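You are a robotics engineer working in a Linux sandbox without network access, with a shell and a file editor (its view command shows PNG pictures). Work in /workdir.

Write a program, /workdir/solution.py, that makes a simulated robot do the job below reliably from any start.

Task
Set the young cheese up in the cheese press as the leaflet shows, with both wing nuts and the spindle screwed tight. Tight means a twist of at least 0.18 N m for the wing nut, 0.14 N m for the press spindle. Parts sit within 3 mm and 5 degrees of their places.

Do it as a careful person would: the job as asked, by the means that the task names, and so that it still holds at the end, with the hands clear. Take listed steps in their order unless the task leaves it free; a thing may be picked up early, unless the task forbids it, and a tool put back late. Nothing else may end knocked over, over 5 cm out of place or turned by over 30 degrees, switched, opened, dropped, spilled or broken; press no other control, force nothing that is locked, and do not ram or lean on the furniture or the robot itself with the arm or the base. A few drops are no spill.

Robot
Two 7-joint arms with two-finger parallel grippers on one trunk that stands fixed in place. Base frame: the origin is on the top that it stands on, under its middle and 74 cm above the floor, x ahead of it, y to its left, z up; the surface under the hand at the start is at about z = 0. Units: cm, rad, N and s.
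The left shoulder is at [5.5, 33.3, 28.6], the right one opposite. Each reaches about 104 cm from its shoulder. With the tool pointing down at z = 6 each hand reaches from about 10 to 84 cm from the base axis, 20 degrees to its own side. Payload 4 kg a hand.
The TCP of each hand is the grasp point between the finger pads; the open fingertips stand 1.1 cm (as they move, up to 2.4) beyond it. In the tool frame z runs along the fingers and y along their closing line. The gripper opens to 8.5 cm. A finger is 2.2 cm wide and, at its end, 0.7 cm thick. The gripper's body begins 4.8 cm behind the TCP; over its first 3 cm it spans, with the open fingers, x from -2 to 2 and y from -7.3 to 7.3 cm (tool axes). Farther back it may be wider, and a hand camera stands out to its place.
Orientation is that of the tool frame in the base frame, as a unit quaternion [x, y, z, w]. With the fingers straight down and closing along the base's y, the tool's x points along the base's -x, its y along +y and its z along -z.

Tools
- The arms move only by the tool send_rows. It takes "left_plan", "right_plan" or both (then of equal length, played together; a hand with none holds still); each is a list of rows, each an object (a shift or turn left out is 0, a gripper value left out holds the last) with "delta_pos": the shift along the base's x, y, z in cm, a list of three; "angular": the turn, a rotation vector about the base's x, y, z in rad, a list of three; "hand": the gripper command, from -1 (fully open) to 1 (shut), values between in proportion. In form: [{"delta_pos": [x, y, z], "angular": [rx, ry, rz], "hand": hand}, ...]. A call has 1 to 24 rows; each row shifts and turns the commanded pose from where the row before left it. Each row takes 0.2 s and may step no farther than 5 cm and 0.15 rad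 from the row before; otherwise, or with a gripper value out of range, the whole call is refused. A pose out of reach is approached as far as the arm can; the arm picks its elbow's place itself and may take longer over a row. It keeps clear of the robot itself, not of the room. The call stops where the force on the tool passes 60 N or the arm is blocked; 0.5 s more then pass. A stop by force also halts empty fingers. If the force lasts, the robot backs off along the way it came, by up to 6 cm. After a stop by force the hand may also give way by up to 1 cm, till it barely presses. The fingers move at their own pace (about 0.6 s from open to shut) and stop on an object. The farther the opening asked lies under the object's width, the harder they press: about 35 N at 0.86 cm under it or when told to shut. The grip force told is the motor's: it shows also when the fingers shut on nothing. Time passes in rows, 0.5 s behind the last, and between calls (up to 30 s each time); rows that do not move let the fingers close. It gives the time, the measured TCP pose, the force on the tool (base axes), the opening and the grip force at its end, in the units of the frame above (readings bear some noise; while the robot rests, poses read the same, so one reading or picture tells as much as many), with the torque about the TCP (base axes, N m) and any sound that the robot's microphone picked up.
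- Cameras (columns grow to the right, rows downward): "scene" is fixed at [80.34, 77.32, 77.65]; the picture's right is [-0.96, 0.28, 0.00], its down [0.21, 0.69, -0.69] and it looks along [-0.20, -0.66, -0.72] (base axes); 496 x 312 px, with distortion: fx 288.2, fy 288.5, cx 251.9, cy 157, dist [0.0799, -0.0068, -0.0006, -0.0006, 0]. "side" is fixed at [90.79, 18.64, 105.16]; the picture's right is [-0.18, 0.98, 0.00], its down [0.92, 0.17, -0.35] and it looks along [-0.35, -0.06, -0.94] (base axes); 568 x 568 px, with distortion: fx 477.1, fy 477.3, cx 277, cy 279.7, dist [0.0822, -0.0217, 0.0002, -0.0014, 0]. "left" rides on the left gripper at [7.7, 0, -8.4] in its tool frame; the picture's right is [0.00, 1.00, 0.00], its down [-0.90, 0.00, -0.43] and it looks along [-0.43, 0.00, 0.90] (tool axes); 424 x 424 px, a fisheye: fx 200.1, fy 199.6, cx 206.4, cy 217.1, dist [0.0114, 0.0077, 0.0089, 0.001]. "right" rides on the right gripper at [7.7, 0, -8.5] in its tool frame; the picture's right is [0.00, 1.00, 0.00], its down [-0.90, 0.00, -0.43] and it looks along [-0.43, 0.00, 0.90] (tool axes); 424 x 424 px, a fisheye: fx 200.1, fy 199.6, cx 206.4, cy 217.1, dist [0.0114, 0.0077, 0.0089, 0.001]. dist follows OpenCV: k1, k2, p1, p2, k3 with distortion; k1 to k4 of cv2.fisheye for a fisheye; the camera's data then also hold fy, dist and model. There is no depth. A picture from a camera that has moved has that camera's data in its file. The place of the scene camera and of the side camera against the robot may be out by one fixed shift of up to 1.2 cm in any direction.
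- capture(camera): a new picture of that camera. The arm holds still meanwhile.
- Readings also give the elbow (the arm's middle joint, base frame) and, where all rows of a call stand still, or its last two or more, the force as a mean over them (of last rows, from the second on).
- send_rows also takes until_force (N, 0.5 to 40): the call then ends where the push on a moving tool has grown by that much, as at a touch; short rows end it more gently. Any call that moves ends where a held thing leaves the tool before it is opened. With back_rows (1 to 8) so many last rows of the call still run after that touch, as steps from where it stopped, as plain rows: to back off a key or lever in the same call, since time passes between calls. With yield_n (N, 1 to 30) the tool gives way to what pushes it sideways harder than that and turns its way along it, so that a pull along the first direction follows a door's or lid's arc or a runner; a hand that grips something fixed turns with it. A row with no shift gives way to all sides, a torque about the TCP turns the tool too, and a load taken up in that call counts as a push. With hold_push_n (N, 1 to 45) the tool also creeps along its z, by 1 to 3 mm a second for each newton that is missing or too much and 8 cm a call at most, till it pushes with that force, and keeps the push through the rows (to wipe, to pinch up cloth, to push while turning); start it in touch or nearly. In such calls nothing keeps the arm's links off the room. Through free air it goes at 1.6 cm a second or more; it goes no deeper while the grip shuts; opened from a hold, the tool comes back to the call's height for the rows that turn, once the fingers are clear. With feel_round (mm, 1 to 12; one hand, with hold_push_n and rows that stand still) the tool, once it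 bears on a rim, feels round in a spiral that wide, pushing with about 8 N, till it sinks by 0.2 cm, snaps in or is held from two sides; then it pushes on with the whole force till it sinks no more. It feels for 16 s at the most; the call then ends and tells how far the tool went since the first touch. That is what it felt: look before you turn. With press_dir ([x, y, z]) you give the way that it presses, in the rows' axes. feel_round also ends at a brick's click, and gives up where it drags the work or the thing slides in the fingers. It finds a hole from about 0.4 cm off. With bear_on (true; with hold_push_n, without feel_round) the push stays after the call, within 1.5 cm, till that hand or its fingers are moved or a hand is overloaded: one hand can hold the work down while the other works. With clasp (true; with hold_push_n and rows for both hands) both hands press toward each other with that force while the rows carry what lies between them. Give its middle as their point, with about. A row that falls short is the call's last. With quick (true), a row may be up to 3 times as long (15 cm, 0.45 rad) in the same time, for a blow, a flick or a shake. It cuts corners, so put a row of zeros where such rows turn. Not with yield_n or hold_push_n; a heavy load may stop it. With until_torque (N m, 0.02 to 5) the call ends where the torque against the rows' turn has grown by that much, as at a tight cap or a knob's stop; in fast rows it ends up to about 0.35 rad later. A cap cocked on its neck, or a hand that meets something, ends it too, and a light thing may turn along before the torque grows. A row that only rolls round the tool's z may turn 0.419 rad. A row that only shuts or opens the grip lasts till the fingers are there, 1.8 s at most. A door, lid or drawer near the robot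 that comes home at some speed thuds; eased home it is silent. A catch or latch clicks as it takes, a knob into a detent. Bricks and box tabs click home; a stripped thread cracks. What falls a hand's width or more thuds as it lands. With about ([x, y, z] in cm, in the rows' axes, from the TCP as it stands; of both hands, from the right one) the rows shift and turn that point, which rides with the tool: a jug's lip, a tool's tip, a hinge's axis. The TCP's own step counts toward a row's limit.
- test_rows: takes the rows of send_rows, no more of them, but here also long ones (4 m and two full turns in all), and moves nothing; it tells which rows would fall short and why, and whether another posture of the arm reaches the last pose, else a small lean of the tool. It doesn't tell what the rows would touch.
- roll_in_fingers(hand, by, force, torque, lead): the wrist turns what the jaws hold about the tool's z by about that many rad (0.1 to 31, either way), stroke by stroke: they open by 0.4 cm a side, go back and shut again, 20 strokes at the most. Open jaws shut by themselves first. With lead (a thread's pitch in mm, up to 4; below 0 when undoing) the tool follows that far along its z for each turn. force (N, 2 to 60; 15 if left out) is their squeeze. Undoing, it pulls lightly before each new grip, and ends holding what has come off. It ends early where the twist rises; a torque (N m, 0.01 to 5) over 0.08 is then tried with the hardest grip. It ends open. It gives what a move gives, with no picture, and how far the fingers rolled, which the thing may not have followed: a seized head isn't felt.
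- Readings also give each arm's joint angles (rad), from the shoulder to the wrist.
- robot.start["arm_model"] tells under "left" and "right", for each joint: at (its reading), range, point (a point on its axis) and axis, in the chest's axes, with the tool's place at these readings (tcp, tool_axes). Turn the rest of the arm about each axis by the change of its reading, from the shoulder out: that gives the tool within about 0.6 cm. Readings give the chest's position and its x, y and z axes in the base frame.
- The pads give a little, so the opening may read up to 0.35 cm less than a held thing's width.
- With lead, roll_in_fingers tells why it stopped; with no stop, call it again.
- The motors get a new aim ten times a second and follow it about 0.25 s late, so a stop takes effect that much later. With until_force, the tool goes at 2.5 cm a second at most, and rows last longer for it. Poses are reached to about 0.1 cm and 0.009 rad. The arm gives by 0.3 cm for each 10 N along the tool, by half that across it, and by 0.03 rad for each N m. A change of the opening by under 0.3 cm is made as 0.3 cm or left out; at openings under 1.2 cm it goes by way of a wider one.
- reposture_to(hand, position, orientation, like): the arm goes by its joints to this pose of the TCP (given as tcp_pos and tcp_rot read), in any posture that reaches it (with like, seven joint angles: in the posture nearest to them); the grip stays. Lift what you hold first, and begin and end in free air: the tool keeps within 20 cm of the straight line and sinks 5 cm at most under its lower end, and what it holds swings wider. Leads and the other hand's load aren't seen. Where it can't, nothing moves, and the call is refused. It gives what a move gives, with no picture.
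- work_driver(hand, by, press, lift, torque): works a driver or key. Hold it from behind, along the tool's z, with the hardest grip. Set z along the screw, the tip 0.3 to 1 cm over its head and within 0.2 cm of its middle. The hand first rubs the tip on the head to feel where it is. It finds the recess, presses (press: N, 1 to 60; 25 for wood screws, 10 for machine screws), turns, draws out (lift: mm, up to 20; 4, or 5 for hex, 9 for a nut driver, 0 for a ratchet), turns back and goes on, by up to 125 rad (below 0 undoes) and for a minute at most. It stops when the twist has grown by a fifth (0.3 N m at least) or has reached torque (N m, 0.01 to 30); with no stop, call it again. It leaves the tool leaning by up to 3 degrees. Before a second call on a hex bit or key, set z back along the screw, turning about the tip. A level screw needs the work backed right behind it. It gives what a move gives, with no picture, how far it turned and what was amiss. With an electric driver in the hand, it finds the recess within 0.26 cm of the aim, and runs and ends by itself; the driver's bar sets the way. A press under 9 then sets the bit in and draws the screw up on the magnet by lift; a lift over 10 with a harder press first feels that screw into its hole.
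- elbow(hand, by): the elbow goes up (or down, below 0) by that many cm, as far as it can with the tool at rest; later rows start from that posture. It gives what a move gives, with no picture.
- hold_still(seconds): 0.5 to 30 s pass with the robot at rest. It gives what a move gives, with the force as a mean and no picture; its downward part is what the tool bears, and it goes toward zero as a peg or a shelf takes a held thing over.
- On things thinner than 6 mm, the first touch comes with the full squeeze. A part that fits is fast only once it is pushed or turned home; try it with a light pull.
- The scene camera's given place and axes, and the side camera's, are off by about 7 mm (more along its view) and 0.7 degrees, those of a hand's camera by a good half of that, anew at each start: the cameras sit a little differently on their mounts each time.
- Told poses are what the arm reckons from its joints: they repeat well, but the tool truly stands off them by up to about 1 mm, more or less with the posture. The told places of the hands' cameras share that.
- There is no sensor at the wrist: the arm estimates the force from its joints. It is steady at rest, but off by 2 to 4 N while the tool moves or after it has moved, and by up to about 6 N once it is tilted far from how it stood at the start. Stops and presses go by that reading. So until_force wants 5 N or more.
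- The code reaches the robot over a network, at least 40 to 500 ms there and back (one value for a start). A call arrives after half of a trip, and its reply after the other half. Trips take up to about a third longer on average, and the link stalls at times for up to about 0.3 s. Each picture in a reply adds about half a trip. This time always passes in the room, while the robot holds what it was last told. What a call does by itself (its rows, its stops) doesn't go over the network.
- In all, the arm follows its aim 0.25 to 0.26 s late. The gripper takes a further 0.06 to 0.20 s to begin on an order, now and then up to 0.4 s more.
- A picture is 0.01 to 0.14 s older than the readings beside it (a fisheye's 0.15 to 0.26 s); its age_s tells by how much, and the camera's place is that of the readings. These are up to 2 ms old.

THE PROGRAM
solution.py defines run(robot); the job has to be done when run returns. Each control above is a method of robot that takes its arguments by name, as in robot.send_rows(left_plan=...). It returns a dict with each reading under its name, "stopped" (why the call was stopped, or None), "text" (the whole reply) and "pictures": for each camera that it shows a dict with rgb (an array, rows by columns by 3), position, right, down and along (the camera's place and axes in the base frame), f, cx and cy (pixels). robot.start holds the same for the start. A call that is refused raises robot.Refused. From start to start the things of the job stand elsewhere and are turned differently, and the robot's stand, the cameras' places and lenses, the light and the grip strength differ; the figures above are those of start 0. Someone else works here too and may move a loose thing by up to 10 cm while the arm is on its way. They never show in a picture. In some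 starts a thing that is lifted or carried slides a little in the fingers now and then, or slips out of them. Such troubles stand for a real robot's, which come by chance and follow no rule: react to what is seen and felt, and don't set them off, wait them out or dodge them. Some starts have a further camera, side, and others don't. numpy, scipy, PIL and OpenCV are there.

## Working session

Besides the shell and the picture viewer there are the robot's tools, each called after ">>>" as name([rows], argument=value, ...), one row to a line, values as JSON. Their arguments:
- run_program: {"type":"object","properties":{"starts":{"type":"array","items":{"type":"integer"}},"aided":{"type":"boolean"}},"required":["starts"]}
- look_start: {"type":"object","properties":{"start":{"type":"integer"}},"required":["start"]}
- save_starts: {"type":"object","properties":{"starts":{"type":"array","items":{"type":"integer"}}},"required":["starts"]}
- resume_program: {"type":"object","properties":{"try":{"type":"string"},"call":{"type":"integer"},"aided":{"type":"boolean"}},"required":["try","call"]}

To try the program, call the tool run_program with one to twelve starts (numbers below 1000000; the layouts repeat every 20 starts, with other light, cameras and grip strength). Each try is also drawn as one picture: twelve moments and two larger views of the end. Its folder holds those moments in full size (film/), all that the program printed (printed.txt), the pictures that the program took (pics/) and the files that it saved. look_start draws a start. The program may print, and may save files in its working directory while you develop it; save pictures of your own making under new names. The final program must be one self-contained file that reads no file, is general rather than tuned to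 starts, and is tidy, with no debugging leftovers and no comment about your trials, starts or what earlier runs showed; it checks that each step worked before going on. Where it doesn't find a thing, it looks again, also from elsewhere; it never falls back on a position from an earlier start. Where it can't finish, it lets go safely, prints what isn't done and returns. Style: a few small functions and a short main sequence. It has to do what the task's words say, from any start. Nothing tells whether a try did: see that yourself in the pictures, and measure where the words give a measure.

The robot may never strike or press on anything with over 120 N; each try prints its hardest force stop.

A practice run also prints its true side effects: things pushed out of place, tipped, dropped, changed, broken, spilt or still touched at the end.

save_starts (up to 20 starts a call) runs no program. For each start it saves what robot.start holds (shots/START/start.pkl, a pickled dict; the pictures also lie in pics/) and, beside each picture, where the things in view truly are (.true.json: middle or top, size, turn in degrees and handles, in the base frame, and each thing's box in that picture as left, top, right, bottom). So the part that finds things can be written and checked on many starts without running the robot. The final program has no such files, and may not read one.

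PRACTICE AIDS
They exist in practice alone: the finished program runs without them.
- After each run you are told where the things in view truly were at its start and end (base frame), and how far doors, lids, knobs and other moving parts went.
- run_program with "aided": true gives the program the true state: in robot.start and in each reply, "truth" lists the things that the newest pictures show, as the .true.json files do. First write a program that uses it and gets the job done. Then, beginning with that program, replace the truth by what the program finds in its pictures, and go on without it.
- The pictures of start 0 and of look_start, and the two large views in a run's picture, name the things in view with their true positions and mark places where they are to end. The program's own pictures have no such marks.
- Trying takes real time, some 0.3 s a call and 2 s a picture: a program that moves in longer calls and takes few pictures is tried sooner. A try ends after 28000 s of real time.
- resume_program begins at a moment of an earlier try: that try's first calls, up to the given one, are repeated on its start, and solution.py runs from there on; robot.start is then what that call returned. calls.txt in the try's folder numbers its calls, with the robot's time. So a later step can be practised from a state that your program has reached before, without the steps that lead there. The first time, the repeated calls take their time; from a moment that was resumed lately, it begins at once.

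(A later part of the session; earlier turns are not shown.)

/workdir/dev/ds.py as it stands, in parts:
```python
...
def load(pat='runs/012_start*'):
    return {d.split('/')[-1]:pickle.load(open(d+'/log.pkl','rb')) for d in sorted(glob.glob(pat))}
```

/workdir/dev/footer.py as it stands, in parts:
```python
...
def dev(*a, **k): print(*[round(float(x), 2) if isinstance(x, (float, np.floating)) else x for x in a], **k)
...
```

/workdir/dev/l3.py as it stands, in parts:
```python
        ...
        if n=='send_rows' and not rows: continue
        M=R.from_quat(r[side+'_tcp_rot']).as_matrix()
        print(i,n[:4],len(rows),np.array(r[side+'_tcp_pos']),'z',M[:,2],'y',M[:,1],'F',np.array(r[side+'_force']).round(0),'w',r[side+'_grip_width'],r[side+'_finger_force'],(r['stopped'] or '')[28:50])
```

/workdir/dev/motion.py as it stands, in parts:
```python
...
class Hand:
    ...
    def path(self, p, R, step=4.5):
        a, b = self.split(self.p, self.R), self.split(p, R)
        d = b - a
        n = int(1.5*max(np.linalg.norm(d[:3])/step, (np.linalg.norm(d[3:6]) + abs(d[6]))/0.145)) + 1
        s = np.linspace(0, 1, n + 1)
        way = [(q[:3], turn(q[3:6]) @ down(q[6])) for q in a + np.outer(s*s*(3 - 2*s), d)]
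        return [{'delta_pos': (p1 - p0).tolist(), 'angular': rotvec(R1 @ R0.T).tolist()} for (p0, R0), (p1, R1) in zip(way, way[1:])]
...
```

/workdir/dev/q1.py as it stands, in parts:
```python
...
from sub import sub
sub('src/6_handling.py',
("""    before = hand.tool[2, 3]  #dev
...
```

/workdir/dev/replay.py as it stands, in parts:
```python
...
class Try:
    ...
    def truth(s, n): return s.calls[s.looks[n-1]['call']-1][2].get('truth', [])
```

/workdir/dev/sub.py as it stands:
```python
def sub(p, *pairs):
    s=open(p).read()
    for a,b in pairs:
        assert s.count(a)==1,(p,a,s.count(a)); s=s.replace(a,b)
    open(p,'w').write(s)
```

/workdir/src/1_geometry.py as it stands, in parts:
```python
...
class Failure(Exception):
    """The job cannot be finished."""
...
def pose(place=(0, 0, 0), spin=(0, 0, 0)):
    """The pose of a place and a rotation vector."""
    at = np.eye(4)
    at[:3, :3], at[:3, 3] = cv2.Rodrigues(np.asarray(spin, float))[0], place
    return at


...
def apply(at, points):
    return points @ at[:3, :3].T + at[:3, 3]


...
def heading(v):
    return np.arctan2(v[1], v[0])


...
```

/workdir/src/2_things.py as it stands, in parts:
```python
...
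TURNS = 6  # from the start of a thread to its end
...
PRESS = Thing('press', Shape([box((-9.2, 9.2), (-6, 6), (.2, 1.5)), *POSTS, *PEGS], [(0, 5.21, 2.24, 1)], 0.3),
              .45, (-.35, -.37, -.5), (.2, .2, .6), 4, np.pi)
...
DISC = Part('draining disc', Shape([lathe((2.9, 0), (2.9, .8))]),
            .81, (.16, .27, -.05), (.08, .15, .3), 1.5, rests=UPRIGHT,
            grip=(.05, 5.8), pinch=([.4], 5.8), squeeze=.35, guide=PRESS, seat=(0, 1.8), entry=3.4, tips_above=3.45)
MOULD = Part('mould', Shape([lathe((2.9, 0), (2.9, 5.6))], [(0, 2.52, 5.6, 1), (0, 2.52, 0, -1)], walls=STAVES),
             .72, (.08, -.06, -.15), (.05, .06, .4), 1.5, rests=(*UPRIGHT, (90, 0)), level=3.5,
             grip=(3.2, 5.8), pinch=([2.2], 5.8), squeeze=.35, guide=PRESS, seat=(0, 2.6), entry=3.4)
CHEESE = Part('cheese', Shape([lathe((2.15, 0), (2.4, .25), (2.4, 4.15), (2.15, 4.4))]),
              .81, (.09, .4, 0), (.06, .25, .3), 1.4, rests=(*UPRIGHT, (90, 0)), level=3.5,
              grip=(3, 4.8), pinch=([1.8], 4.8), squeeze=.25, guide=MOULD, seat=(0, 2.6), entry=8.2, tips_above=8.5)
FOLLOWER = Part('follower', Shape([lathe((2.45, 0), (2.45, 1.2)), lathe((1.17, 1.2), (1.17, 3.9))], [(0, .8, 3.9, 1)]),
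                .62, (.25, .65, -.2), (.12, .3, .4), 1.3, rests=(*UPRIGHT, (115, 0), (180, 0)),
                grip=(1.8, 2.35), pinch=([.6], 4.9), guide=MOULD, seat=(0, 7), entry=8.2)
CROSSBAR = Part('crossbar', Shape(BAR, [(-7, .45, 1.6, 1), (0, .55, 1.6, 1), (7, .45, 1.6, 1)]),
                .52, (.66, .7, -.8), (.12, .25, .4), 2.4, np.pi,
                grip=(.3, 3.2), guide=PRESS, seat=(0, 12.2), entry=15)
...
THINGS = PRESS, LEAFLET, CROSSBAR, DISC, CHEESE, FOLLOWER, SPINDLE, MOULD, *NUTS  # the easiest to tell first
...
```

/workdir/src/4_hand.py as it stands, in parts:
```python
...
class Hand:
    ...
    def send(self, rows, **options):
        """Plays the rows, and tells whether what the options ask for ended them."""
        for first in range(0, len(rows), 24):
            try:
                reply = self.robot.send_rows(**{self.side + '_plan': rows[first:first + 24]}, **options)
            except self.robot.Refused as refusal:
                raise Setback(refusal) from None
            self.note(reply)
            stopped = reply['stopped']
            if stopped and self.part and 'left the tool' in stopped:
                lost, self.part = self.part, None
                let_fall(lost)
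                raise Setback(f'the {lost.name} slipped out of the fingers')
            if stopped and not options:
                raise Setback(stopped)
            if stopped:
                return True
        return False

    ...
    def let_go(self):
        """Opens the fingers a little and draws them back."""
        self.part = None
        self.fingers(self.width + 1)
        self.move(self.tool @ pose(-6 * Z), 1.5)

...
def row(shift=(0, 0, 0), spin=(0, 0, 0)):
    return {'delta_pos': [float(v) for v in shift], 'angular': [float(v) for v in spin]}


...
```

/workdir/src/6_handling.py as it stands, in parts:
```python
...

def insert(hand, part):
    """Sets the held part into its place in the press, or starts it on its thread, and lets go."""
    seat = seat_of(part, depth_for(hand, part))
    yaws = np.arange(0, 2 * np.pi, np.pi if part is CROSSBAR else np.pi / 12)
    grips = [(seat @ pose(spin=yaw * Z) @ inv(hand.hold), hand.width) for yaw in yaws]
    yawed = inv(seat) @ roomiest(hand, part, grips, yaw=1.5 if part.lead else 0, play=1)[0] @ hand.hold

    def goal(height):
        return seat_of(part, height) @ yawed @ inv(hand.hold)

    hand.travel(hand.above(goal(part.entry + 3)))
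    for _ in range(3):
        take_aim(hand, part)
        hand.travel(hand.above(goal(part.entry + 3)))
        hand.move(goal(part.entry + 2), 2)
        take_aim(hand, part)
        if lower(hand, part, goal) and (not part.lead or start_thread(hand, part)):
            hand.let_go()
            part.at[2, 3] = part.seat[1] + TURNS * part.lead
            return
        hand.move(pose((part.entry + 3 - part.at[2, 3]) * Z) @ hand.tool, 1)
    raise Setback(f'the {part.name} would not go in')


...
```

```bash
cd /workdir && for r in 029_start107 029_start104 029_start109 029_start103; do echo "== $r"; grep -aE "in press (mould|cheese|follower|drain)|recheck mould|lowered (mould|cheese|follower)|settle|felt \[|held |slid " runs/$r/dev.txt | sed -E 's/^(\[[0-9/]*\])*//' | tr -s ' ' | awk '/lowered mould/{p=1} {a[NR]=$0} END{for(i=1;i<=NR;i++){ if(a[i]~/lowered mould/) s=i-3; if(a[i]~/in press follower/) e=i}; for(i=s;i<=e;i++) print a[i]}' | cut -c1-110; done
```

```text
== 029_start107
 held [-0. -0.01 -0. ] [0.28 0.25 0.58] 0.58
 slid [-0.2 -0.05 0.21] [ 0.08 -0.24 -0.29] 0.71
settle [-0.01 -0. 0.09] [-0.15 -0.31 -0.34]
lowered mould False -0.0
 in press mould [-0.03 -0.01 0.02] 0.1 0.94
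STOP 259 stopped in row 5 (right hand): the held thing left the tool; the commanded pose is now the measured o
STOP 286 stopped in row 6 (right hand): the held thing left the tool; the commanded pose is now the measured o
 held [0. 0.01 0.09] [0.38 0.85 0. ] 0.63
 recheck mould [0.06 0.02 0. ] 0.1 0.94
 held [ 0. -0. -0.01] [-0.04 0.24 0.17] 0.67
 recheck mould [-0.01 0.05 0. ] 0.1 0.89
settle [-0.01 0.03 0.03] [-0.06 0.32 0.32]
lowered cheese False 0.0
 in press cheese [-0.04 -0.22 -0. ] 2.7 0.92
 held [-0. -0.01 -0.04] [ 0.01 0.86 -0.14] 0.67
 recheck mould [-0.08 -0.06 0. ] 0.1 0.95
 held [-0. -0. 0.01] [-0.24 0.33 -0.28] 0.67
 recheck mould [-0.01 0.05 0. ] 0.1 0.87
settle [ 0.01 -0.01 -0.01] [ 0.17 -0.3 0.33]
lowered follower False -0.02
 in press follower [-0.04 0.05 0.02] 1.8 0.71
== 029_start104
 held [-0. -0.01 0.01] [0.19 0.08 0.96] 0.73
 held [0. 0.01 0.01] [0.06 0.22 0.3 ] 0.82
settle [-0.01 0.04 0.05] [-0.15 -0.22 0.05]
lowered mould False 0.03
 in press mould [-0.13 0. 0.04] 0.2 0.9
 held [0.01 0.02 0.13] [ 0.16 0.44 -0.44] 0.7
 recheck mould [0.05 0.05 0. ] 0.2 0.96
 held [0.01 0.01 0.03] [ 0.01 0.25 -0.79] 0.7
 recheck mould [0.05 0.02 0. ] 0.2 0.87
settle [ 0.07 -0.05 -0.04] [0.13 0.37 0.15]
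lowered cheese False 0.05
 in press cheese [-0.06 -0.14 0.01] 2.8 0.9
 held [-0. 0. -0.01] [-0.08 0.76 -0.48] 0.64
 recheck mould [-0.03 -0. 0. ] 0.2 0.93
 held [-0. -0.04 -0.04] [-0.09 -0.21 -0.47] 0.74
 recheck mould [0.02 0.01 0. ] 0.2 0.83
settle [-0.02 0.01 -0.01] [-0.12 -0.03 -0.1 ]
lowered follower False 0.11
 in press follower [ 0.02 0.12 -0.01] 1.5 0.73
== 029_start109
 held [-0. 0.03 -0.02] [-0.84 -0.26 1.06] 0.74
 held [ 0. -0.01 0.04] [0.22 0.32 1.46] 0.76
settle [ 0.02 -0.04 0.01] [0.3 0.15 0.3 ]
lowered mould False 0.03
 in press mould [-0.01 -0.16 0.1 ] 0.5 0.91
 held [-0. 0.02 0.05] [ 0.01 0.46 -0.76] 0.61
 recheck mould [0.06 0.06 0. ] 0.5 0.95
 held [-0. 0.01 0.02] [-0.1 0.18 -0.59] 0.64
 recheck mould [0.01 0.02 0. ] 0.5 0.89
settle [-0.01 -0.02 0.02] [0.19 0.26 0.18]
lowered cheese False -0.02
 in press cheese [ 0.1 -0.18 0.01] 2.2 0.9
 held [0. 0.02 0.06] [ 0.71 0.62 -0.37] 0.66
 recheck mould [ 0.01 -0.01 0. ] 0.5 0.95
 held [-0. 0.01 -0.02] [-0.03 0.25 0.67] 0.73
 recheck mould [-0.04 0.03 0. ] 0.5 0.87
settle [-0.01 -0. -0.03] [ 0.1 -0.18 0.18]
lowered follower False 0.07
 in press follower [0.14 0. 0.09] 0.6 0.79
== 029_start103
 held [0.01 0.03 0.16] [ 0.33 0.3 -1.68] 0.72
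 held [ 0. -0.04 -0.04] [-0.28 0.58 1.5 ] 0.74
settle [ 0.02 -0.02 0.04] [-0.16 0.2 0.16]
lowered mould False 0.09
 in press mould [-0.02 0.02 0.18] 0.5 0.9
 held [ 0. -0. 0.18] [0.5 0.61 0.81] 0.65
 recheck mould [0.07 0.03 0. ] 0.5 0.93
 held [ 0. -0.03 -0.03] [0.26 0.94 1.49] 0.67
 recheck mould [0.07 0.01 0. ] 0.5 0.92
settle [-0.03 0.04 0.01] [ 0.09 -0.19 0.15]
lowered cheese False 0.03
 in press cheese [-0.8 -0.02 0.2 ] 7.8 0.86
STOP 245 stopped in row 6 (right hand): the held thing left the tool; the commanded pose is now the measured o
 held [-0. -0.02 -0.02] [-0.07 0.03 -0.78] 0.61
 recheck mould [-0.09 0. 0. ] 0.5 0.95
 held [-0. -0.01 -0.06] [-0.16 0.04 -0.09] 0.64
 recheck mould [0.06 0.06 0. ] 0.5 0.81
settle [ 0.02 0. -0.02] [-0.38 -0.2 -0.05]
lowered follower False 0.23
felt [-0.32 -0.34 -0.41] -0.18
 in press follower [-0.4 -0.2 0.07] 2.6 0.69
```

View /workdir/runs/030_start117/film.png

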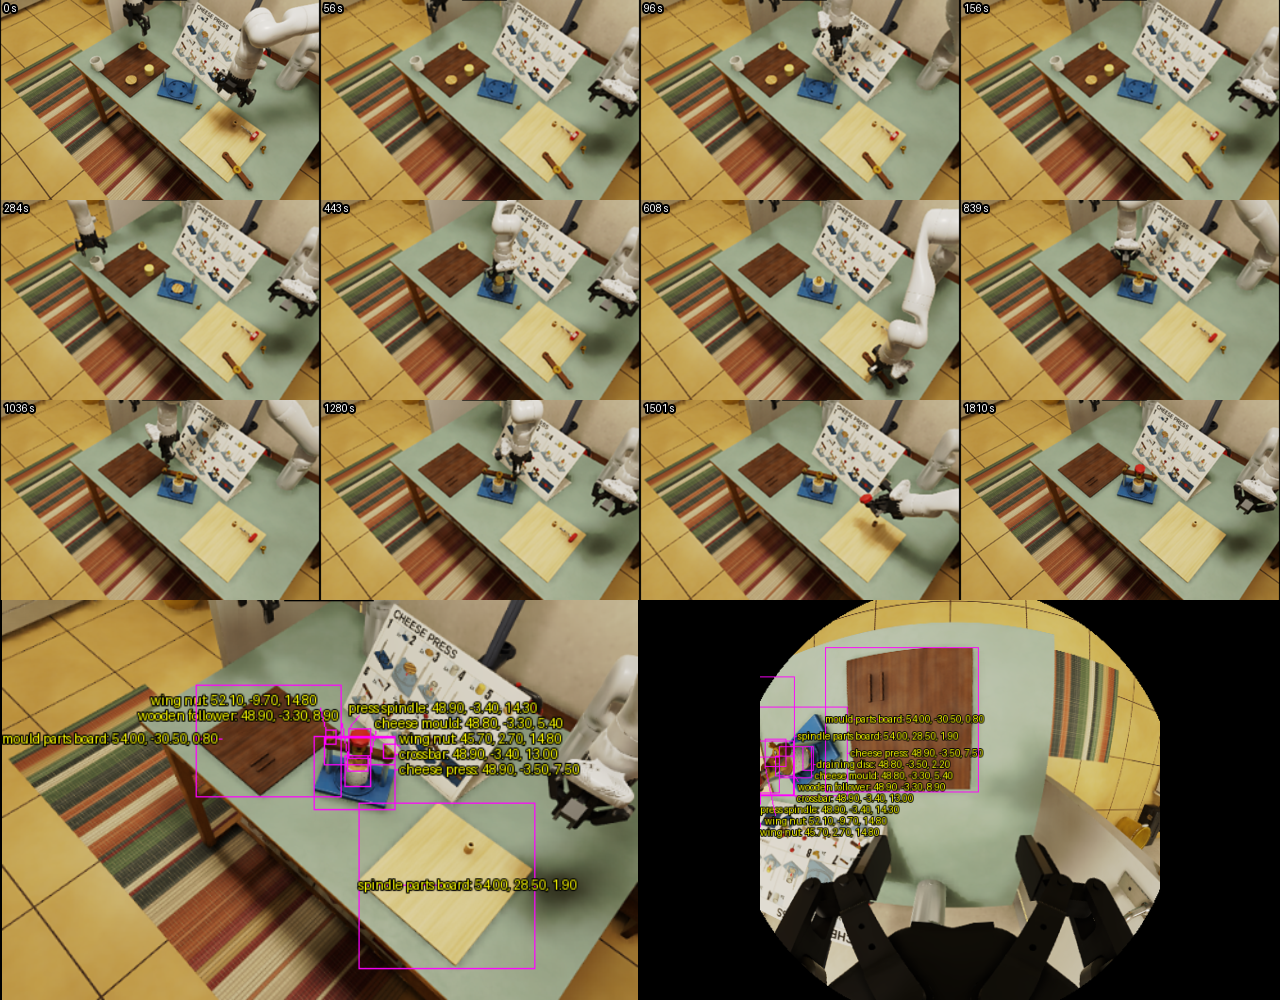

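```bash
cd /workdir && export OMP_NUM_THREADS=1 && cat > dev/t2.py <<'EOF'
import sys, pickle, glob, numpy as np
np.set_printoptions(suppress=True, precision=2, linewidth=200)
names=['cheese press','draining disc','cheese mould','young cheese','wooden follower','crossbar']
idx={'disc':3,'cheese':4,'follower':5,'spindle':6,'mould':7,'bar':2}
S={k:[] for k in ('mould','cheese','follower','bar','end')}
for d in sorted(sum((glob.glob('runs/%s*' % a) for a in sys.argv[1:]), [])):
    try: L=pickle.load(open(d+'/log.pkl','rb'))
    except Exception: continue
    looks=L['looks']; out=[]
    def tr(n):
        T={}
        for l in looks[max(n-3,0):n]:
            for t in L['calls'][l['call']-1][2].get('truth',[]): T[t['name']]=np.array(t['centre'][:2])
        return T
    for k in ('mould','cheese','follower','bar','end'):
        n=len(looks) if k=='end' else next((i for i,l in enumerate(looks) if l['things'][idx[k]][1]),None)
        if n is None: continue
        T=tr(n); p=T.get(names[0])
        if p is None: continue
        o=[T.get(x,np.full(2,np.nan))-p for x in names[1:5]]
        o=[v if np.linalg.norm(v)<1 else np.full(2,np.nan) for v in o]
        S[k].append(np.r_[o[0],o[1],o[2],o[3]])
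        f=lambda v:'%+d%+d'%tuple(np.round(v*10)) if np.isfinite(v).all() else '  . '
        out.append(k[0]+':'+' '.join(f(v) for v in o[1:]))
    print('%-12s'%d[5:],' | '.join(out))
for k,v in S.items():
    v=np.array(v); r=lambda a:np.sqrt(np.nanmean(a**2)-0.00167) if np.isfinite(a).any() else 0
    print(k,len(v),'rms/axis disc %.3f mould %.3f cheese %.3f follower %.3f  cheese-mould %.3f'%(r(v[:,0:2]),r(v[:,2:4]),r(v[:,4:6]),r(v[:,6:8]),r(v[:,4:6]-v[:,2:4])), 'mean',np.nanmean(v,0))
EOF
python3 dev/t2.py 023 024 025 2>/dev/null
```

```text
023_start10  m:+0+0   .    .  | c:+0+0 +1+0   .  | f:+0+0 +1+0 +1+0 | b:+0+0 +1+0 +1+0 | e:+0+0 +1+0 +0+0
023_start11  m:-1+1   .    .  | c:-1+1 +0+1   .  | f:-1+1 +0+1 -1+1 | b:-1+1 +0+1 -1+1 | e:-1+1 +0+1 -1+1
023_start15  m:+0+1   .    .  | c:+0+1 +2+1   .  | f:+0+2 +2+1 +1+3 | b:+0+2 +2+1 +1+3 | e:+0+1 +1+0 +0+1
023_start16  m:+0+0   .    .  | c:+0+0 +0+1   .  | f:+0+1 +0+1 +0+1 | b:+0+1 +0+1 +0+1 | e:+0+0 +1+0 +0+1
023_start17  m:+1+1   .    .  | e:  .  -4+1   . 
023_start19  m:+0+1   .    .  | c:+0+1 +1+1   .  | f:+0+1 +1+1 +1+1 | b:+0+1 +1+1 +1+1 | e:+0+0 +1+0 +1+0
023_start2   m:-1+0   .    .  | c:+0+1 -2+0   .  | f:+0+1 -2+0 +0+1 | b:+0+1 -2+0 +0+1 | e:+0+1 -2+0 +0+1
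023_start5   m:+0-1   .    .  | c:+0-1 -1+0   .  | f:+0+0 -1+0 +0+0 | b:+0+0 -1+0 +0+0 | e:+0+0 -1+0 +0+0
023_start7   e:  .    .    . 
023_start8   m:-1+1   .    .  | c:+0+0 +1+0   .  | f:+0+0 +1+0 +1+1 | b:+0+1 +1+0 +1+1 | e:+0+1 +1+0 +1+1
024_start12  e:  .    .    . 
024_start13  m:+0-1   .    .  | c:+0-1 +0-1   .  | f:+0-1 +0-1 +1-1 | b:+0-1 +0-1 +1-1 | e:+0+0 +0+0 +1+0
024_start14  m:+0-1   .    .  | c:+0-1 +0+0   .  | f:+0-1 +0+0 +0+0 | b:+0-1 +0+0 +0+0 | e:+0-1 +0-1 +0+0
024_start16  m:-1+0   .    .  | c:-1+0 -1-1   .  | f:-1+0 -1-1 -1+0 | e:-1+0 -1-1 -1+0
024_start17  m:+0+0   .    .  | c:+0+0 -1+0   .  | f:+0+1 -1+0 +1+1 | b:+0+1 -1+0 +1+1 | e:+0+1 -1+1 +1+1
024_start18  e:  .    .    . 
024_start6   m:+0+1   .    .  | c:+0+1 +1+2   .  | f:+0+1 +1+2 +0+1 | b:+0+1 +1+2 +0+1 | e:+0+1 +1+1 +0+0
024_start7   m:-1-1   .    .  | c:-1-1 -2-3   .  | f:-1-1 -2-3 +0+0 | b:-1-1 -2-3 +0+0 | e:-1-1 -2-3 +0+0
024_start8   m:+0-1   .    .  | c:+0-1 -2-1   .  | f:+0-1 -2-1 +0-1 | b:+0-1 -2-1 +0-1 | e:+0-1 -2-1 +0-1
024_start9   m:+1-1   .    .  | c:+1-1 +1-1   .  | f:+1-1 +1-1 +1-1 | b:+0-1 +1-1 +1-1 | e:+0-1 +1-1 +1-1
025_start12  m:-1-1   .    .  | c:-1-1 -2-2   .  | f:-1-1 -2-2 -1+0 | b:-1-1 -2-2 -1+0 | e:-2-1 -3-2 -1+0
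025_start16  m:+0-1   .    .  | c:+0-1 +0+0   .  | f:+0+0 +0+0 -1+0 | b:+0+0 +0+0 -1+0 | e:-1+0 +0+0 -1+0
025_start18  m:-1-1   .    .  | c:-1-1 -1-1   .  | f:+0-1 -1-1 +0-1 | b:+0-1 -1-1 +0-1 | e:-1-1 -1-1 +0-1
025_start40  m:+0+0   .    .  | c:+0+0 +0+0   .  | f:+1+1 +0+0 +1+2 | b:+1+1 +0+0 +1+2 | e:+0+1 +0+0 +0+1
025_start41  m:+0+0   .    .  | c:+0+0 +0+1   .  | f:+0+0 +0+1 +0+1 | b:+0+0 +0+1 +0+1 | e:+0+0 +0+1 +0+1
025_start43  m:+0-1   .    .  | c:-1+0 -3+0   .  | f:-1+0 -3+0 +0+0 | b:-1+0 -3+0 +0+0 | e:-1+0 -3+0 +0+0
025_start44  m:-1+0   .    .  | c:-1+0 -3+1   .  | f:-1+1 -3+1 -1+1 | b:-1+1 -3+1 -1+1 | e:-1+0 -3+0 -1+1
025_start48  m:-1+0   .    .  | c:+0+0 -1+0   .  | f:+0+0 -1+0 -1+0 | b:+0+0 -1+0 -1+0 | e:+0+0 -1+0 -1+0
025_start57  m:-1+0   .    .  | c:-1+0 -1+1   .  | f:-1+1 -1+1 +0+2 | b:-1+1 -1+1 +0+2 | e:-1+1 -1+1 +0+2
025_start9   m:+0-1   .    .  | c:+0-1 +0-1   .  | f:+1+0 +0-1 +1+0 | b:+1+0 +0-1 +1+0 | e:+0+0 +0-1 +0+1
mould 27 rms/axis disc 0.053 mould 0.061 cheese 0.000 follower 0.000  cheese-mould 0.000 mean [-0.   -0.   -0.03 -0.02   nan   nan   nan   nan]
cheese 26 rms/axis disc 0.059 mould 0.054 cheese 0.116 follower 0.000  cheese-mould 0.084 mean [-0.   -0.01 -0.03 -0.02 -0.05 -0.01   nan   nan]
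follower 26 rms/axis disc 0.059 mould 0.064 cheese 0.116 follower 0.084  cheese-mould 0.086 mean [-0.   -0.01 -0.02  0.02 -0.05 -0.01  0.01  0.05]
bar 25 rms/axis disc 0.059 mould 0.064 cheese 0.117 follower 0.084  cheese-mould 0.089 mean [-0.   -0.01 -0.02  0.02 -0.05 -0.    0.02  0.05]
end 30 rms/axis disc 0.069 mould 0.058 cheese 0.125 follower 0.061  cheese-mould 0.080 mean [-0.01 -0.01 -0.04  0.01 -0.07 -0.02 -0.    0.03]
```

```bash
cd /workdir && export OMP_NUM_THREADS=1 && cat > dev/t3.py <<'EOF'
import sys; sys.path.insert(0,'dev')
from replay import *
np.set_printoptions(suppress=True, precision=2, linewidth=200)
nm={MOULD:'cheese mould',CHEESE:'young cheese',FOLLOWER:'wooden follower',DISC:'draining disc'}
R={p:[] for p in nm}
for d in sorted(sum((glob.glob('runs/%s*' % a) for a in sys.argv[1:]), [])):
    try: T=Try(d[5:]+'')
    except Exception: continue
    T.L=pickle.load(open(d+'/log.pkl','rb')); T.looks=T.L['looks']; T.calls=T.L['calls']
    for p in nm:
        k=THINGS.index(p)
        ns=[i for i,l in enumerate(T.looks) if l['part']==k]
        if not ns or ns[-1]+3>=len(T.looks): continue
        i=ns[-1]; l=T.looks[i]; nxt=T.looks[i+1]
        t0={t['name']:np.array(t['centre']) for t in T.truth(i+1)}
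        t1={}
        for j in (i+2,i+3,i+4): t1.update({t['name']:np.array(t['centre']) for t in T.truth(j)})
        if nm[p] not in t0 or nm[p] not in t1 or 'cheese press' not in t1: continue
        # tool at release
        c=next((c for c in T.calls[l['call']:nxt['call']] if c[0]=='send_rows' and 'hand' in c[1].get(l['side']+'_plan',[{}])[0]),None)
        if c is None: continue
        rel=pose(c[2][l['side']+'_tcp_pos'],Rotation.from_quat(c[2][l['side']+'_tcp_rot']).as_rotvec())
        held=apply(rel@inv(l['tool']),t0[nm[p]])   # true centre at release
        A=rel[:2,:2]
        row_=np.r_[(held-t1['cheese press'])[:2]@A,(t1[nm[p]]-held)[:2]@A,(t1[nm[p]]-t1['cheese press'])[:2]@A,(t1.get('cheese mould')-t1['cheese press'])[:2]@A if 'cheese mould' in t1 else [np.nan]*2]
        if abs(row_[:6]).max()<.8:
            R[p].append(row_)
            if p is CHEESE: print(d[5:],l['side'][0],'yaw %.0f'%(heading(rel[:,0])*57),row_)
for p,v in R.items():
    v=np.array(v); print(p.name,len(v),'[held-press, fall, final-press, mould-press] tool xy: mean',np.nanmean(v,0),'sd',np.nanstd(v,0))
EOF
python3 dev/t3.py 023 024 025 2>/dev/null
```

```text
023_start10 r yaw 30 [ 0.12  0.08 -0.04 -0.03  0.09  0.05  0.    0.  ]
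023_start11 r yaw 42 [ 0.07 -0.23 -0.    0.16  0.07 -0.07 -0.01 -0.14]
023_start15 r yaw 37 [ 0.08 -0.15  0.14  0.19  0.22  0.04  0.06 -0.08]
023_start16 r yaw 38 [ 0.06 -0.07  0.   -0.01  0.06 -0.08  0.    0.  ]
023_start17 r yaw 56 [ 0.11 -0.05  0.   -0.15  0.11 -0.19  0.08 -0.06]
023_start19 r yaw 28 [ 0.1  -0.    0.03 -0.04  0.14 -0.04  0.05 -0.09]
023_start2 r yaw 37 [-0.05 -0.12 -0.11  0.   -0.16 -0.12  0.06 -0.08]
023_start5 r yaw 45 [-0.12 -0.06  0.05 -0.01 -0.07 -0.07 -0.07  0.07]
023_start8 r yaw 47 [ 0.01 -0.04  0.06  0.12  0.07  0.07  0.    0.  ]
024_start13 r yaw 28 [-0.05  0.09  0.01 -0.   -0.05  0.09 -0.05  0.09]
024_start14 r yaw 25 [-0.08  0.05  0.08 -0.05  0.    0.   -0.04  0.09]
024_start16 r yaw 42 [-0.02 -0.01 -0.12  0.02 -0.14  0.01 -0.07 -0.07]
024_start17 r yaw 58 [ 0.1  -0.03 -0.15 -0.05 -0.05 -0.08  0.    0.  ]
024_start6 r yaw 34 [ 0.14 -0.14  0.05  0.03  0.2  -0.11  0.06 -0.08]
024_start7 r yaw 28 [-0.06 -0.03 -0.25  0.2  -0.32  0.17 -0.14  0.04]
024_start8 r yaw 48 [-0.13 -0.01 -0.08 -0.07 -0.21 -0.08 -0.07  0.07]
024_start9 r yaw 38 [-0.03  0.17  0.04 -0.03  0.02  0.14  0.02  0.14]
025_start12 r yaw 39 [-0.11 -0.04 -0.17  0.07 -0.28  0.03 -0.14  0.02]
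025_start16 r yaw 42 [-0.03  0.09  0.03 -0.09  0.    0.   -0.07  0.07]
025_start18 r yaw 33 [-0.15  0.07  0.01 -0.04 -0.14  0.03 -0.14  0.03]
025_start40 r yaw 54 [ 0.04 -0.01 -0.04  0.01  0.    0.    0.    0.  ]
025_start41 r yaw 45 [ 0.05 -0.    0.02 -0.07  0.07 -0.07  0.    0.  ]
025_start43 r yaw 11 [-0.04  0.11 -0.25 -0.17 -0.29 -0.06 -0.1  -0.02]
025_start44 r yaw 45 [-0.02 -0.05 -0.12 -0.24 -0.14 -0.28 -0.07 -0.07]
025_start48 r yaw 47 [ 0.03 -0.02 -0.1  -0.06 -0.07 -0.07  0.    0.  ]
025_start57 r yaw 60 [ 0.1  -0.09 -0.06 -0.04  0.04 -0.14 -0.05 -0.09]
025_start9 r yaw 38 [-0.03  0.11 -0.03 -0.03 -0.06  0.08 -0.06  0.08]
mould 27 [held-press, fall, final-press, mould-press] tool xy: mean [-0.04  0.01 -0.    0.   -0.04  0.01 -0.04  0.01] sd [0.07 0.07 0.05 0.04 0.06 0.07 0.06 0.07]
cheese 27 [held-press, fall, final-press, mould-press] tool xy: mean [ 0.   -0.01 -0.04 -0.01 -0.03 -0.03 -0.03 -0.  ] sd [0.08 0.09 0.1  0.1  0.14 0.1  0.06 0.07]
follower 26 [held-press, fall, final-press, mould-press] tool xy: mean [ 0.03 -0.03  0.01  0.    0.04 -0.03 -0.01 -0.02] sd [0.09 0.09 0.05 0.05 0.09 0.08 0.07 0.08]
draining disc 28 [held-press, fall, final-press, mould-press] tool xy: mean [ -0.03   0.01   0.02  -0.    -0.01   0.01 -16.6   27.31] sd [ 0.06  0.07  0.06  0.07  0.06  0.07 14.48 12.37]
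```

```bash
cd /workdir && export OMP_NUM_THREADS=1 && cp -r src tmp/src_v1 && python3 - <<'EOF'
import sys; sys.path.insert(0,'dev')
from sub import sub
sub('src/6_handling.py',
('''def insert(hand, part):
''','''def centre_cheese(hand):
    """Takes the held follower round an inward spiral, so that the mould's wall shoves the cheese to the middle."""
    middle = (PRESS.at - FOLLOWER.at)[:3, 3] * [1, 1, 0]
    angles, radii = np.linspace(0, 8 * np.pi, 45), np.linspace(0.38, 0.15, 45)
    spiral = middle + 0.3 * Z + np.c_[radii * np.cos(angles), radii * np.sin(angles), 0 * radii]
    hand.send([row(step) for step in np.diff([0 * Z, *spiral, middle], axis=0)] + [{}] * 2)
    dev('stirred', (PRESS.at - FOLLOWER.at)[:3, 3])  #dev


def insert(hand, part):
'''),
('''            hand.let_go()
            part.at[2, 3] = part.seat[1] + TURNS * part.lead
''','''            if part is FOLLOWER:
                centre_cheese(hand)
            hand.let_go()
            part.at[2, 3] = part.seat[1] + TURNS * part.lead
'''))
EOF
cat > dev/four.py <<'EOF'

_install4 = install
def install(hands, part):
    if part is CROSSBAR: raise Failure('harness stop')
    _install4(hands, part)
EOF
python3 build.py dev/four.py
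```

```text
1340 lines
```

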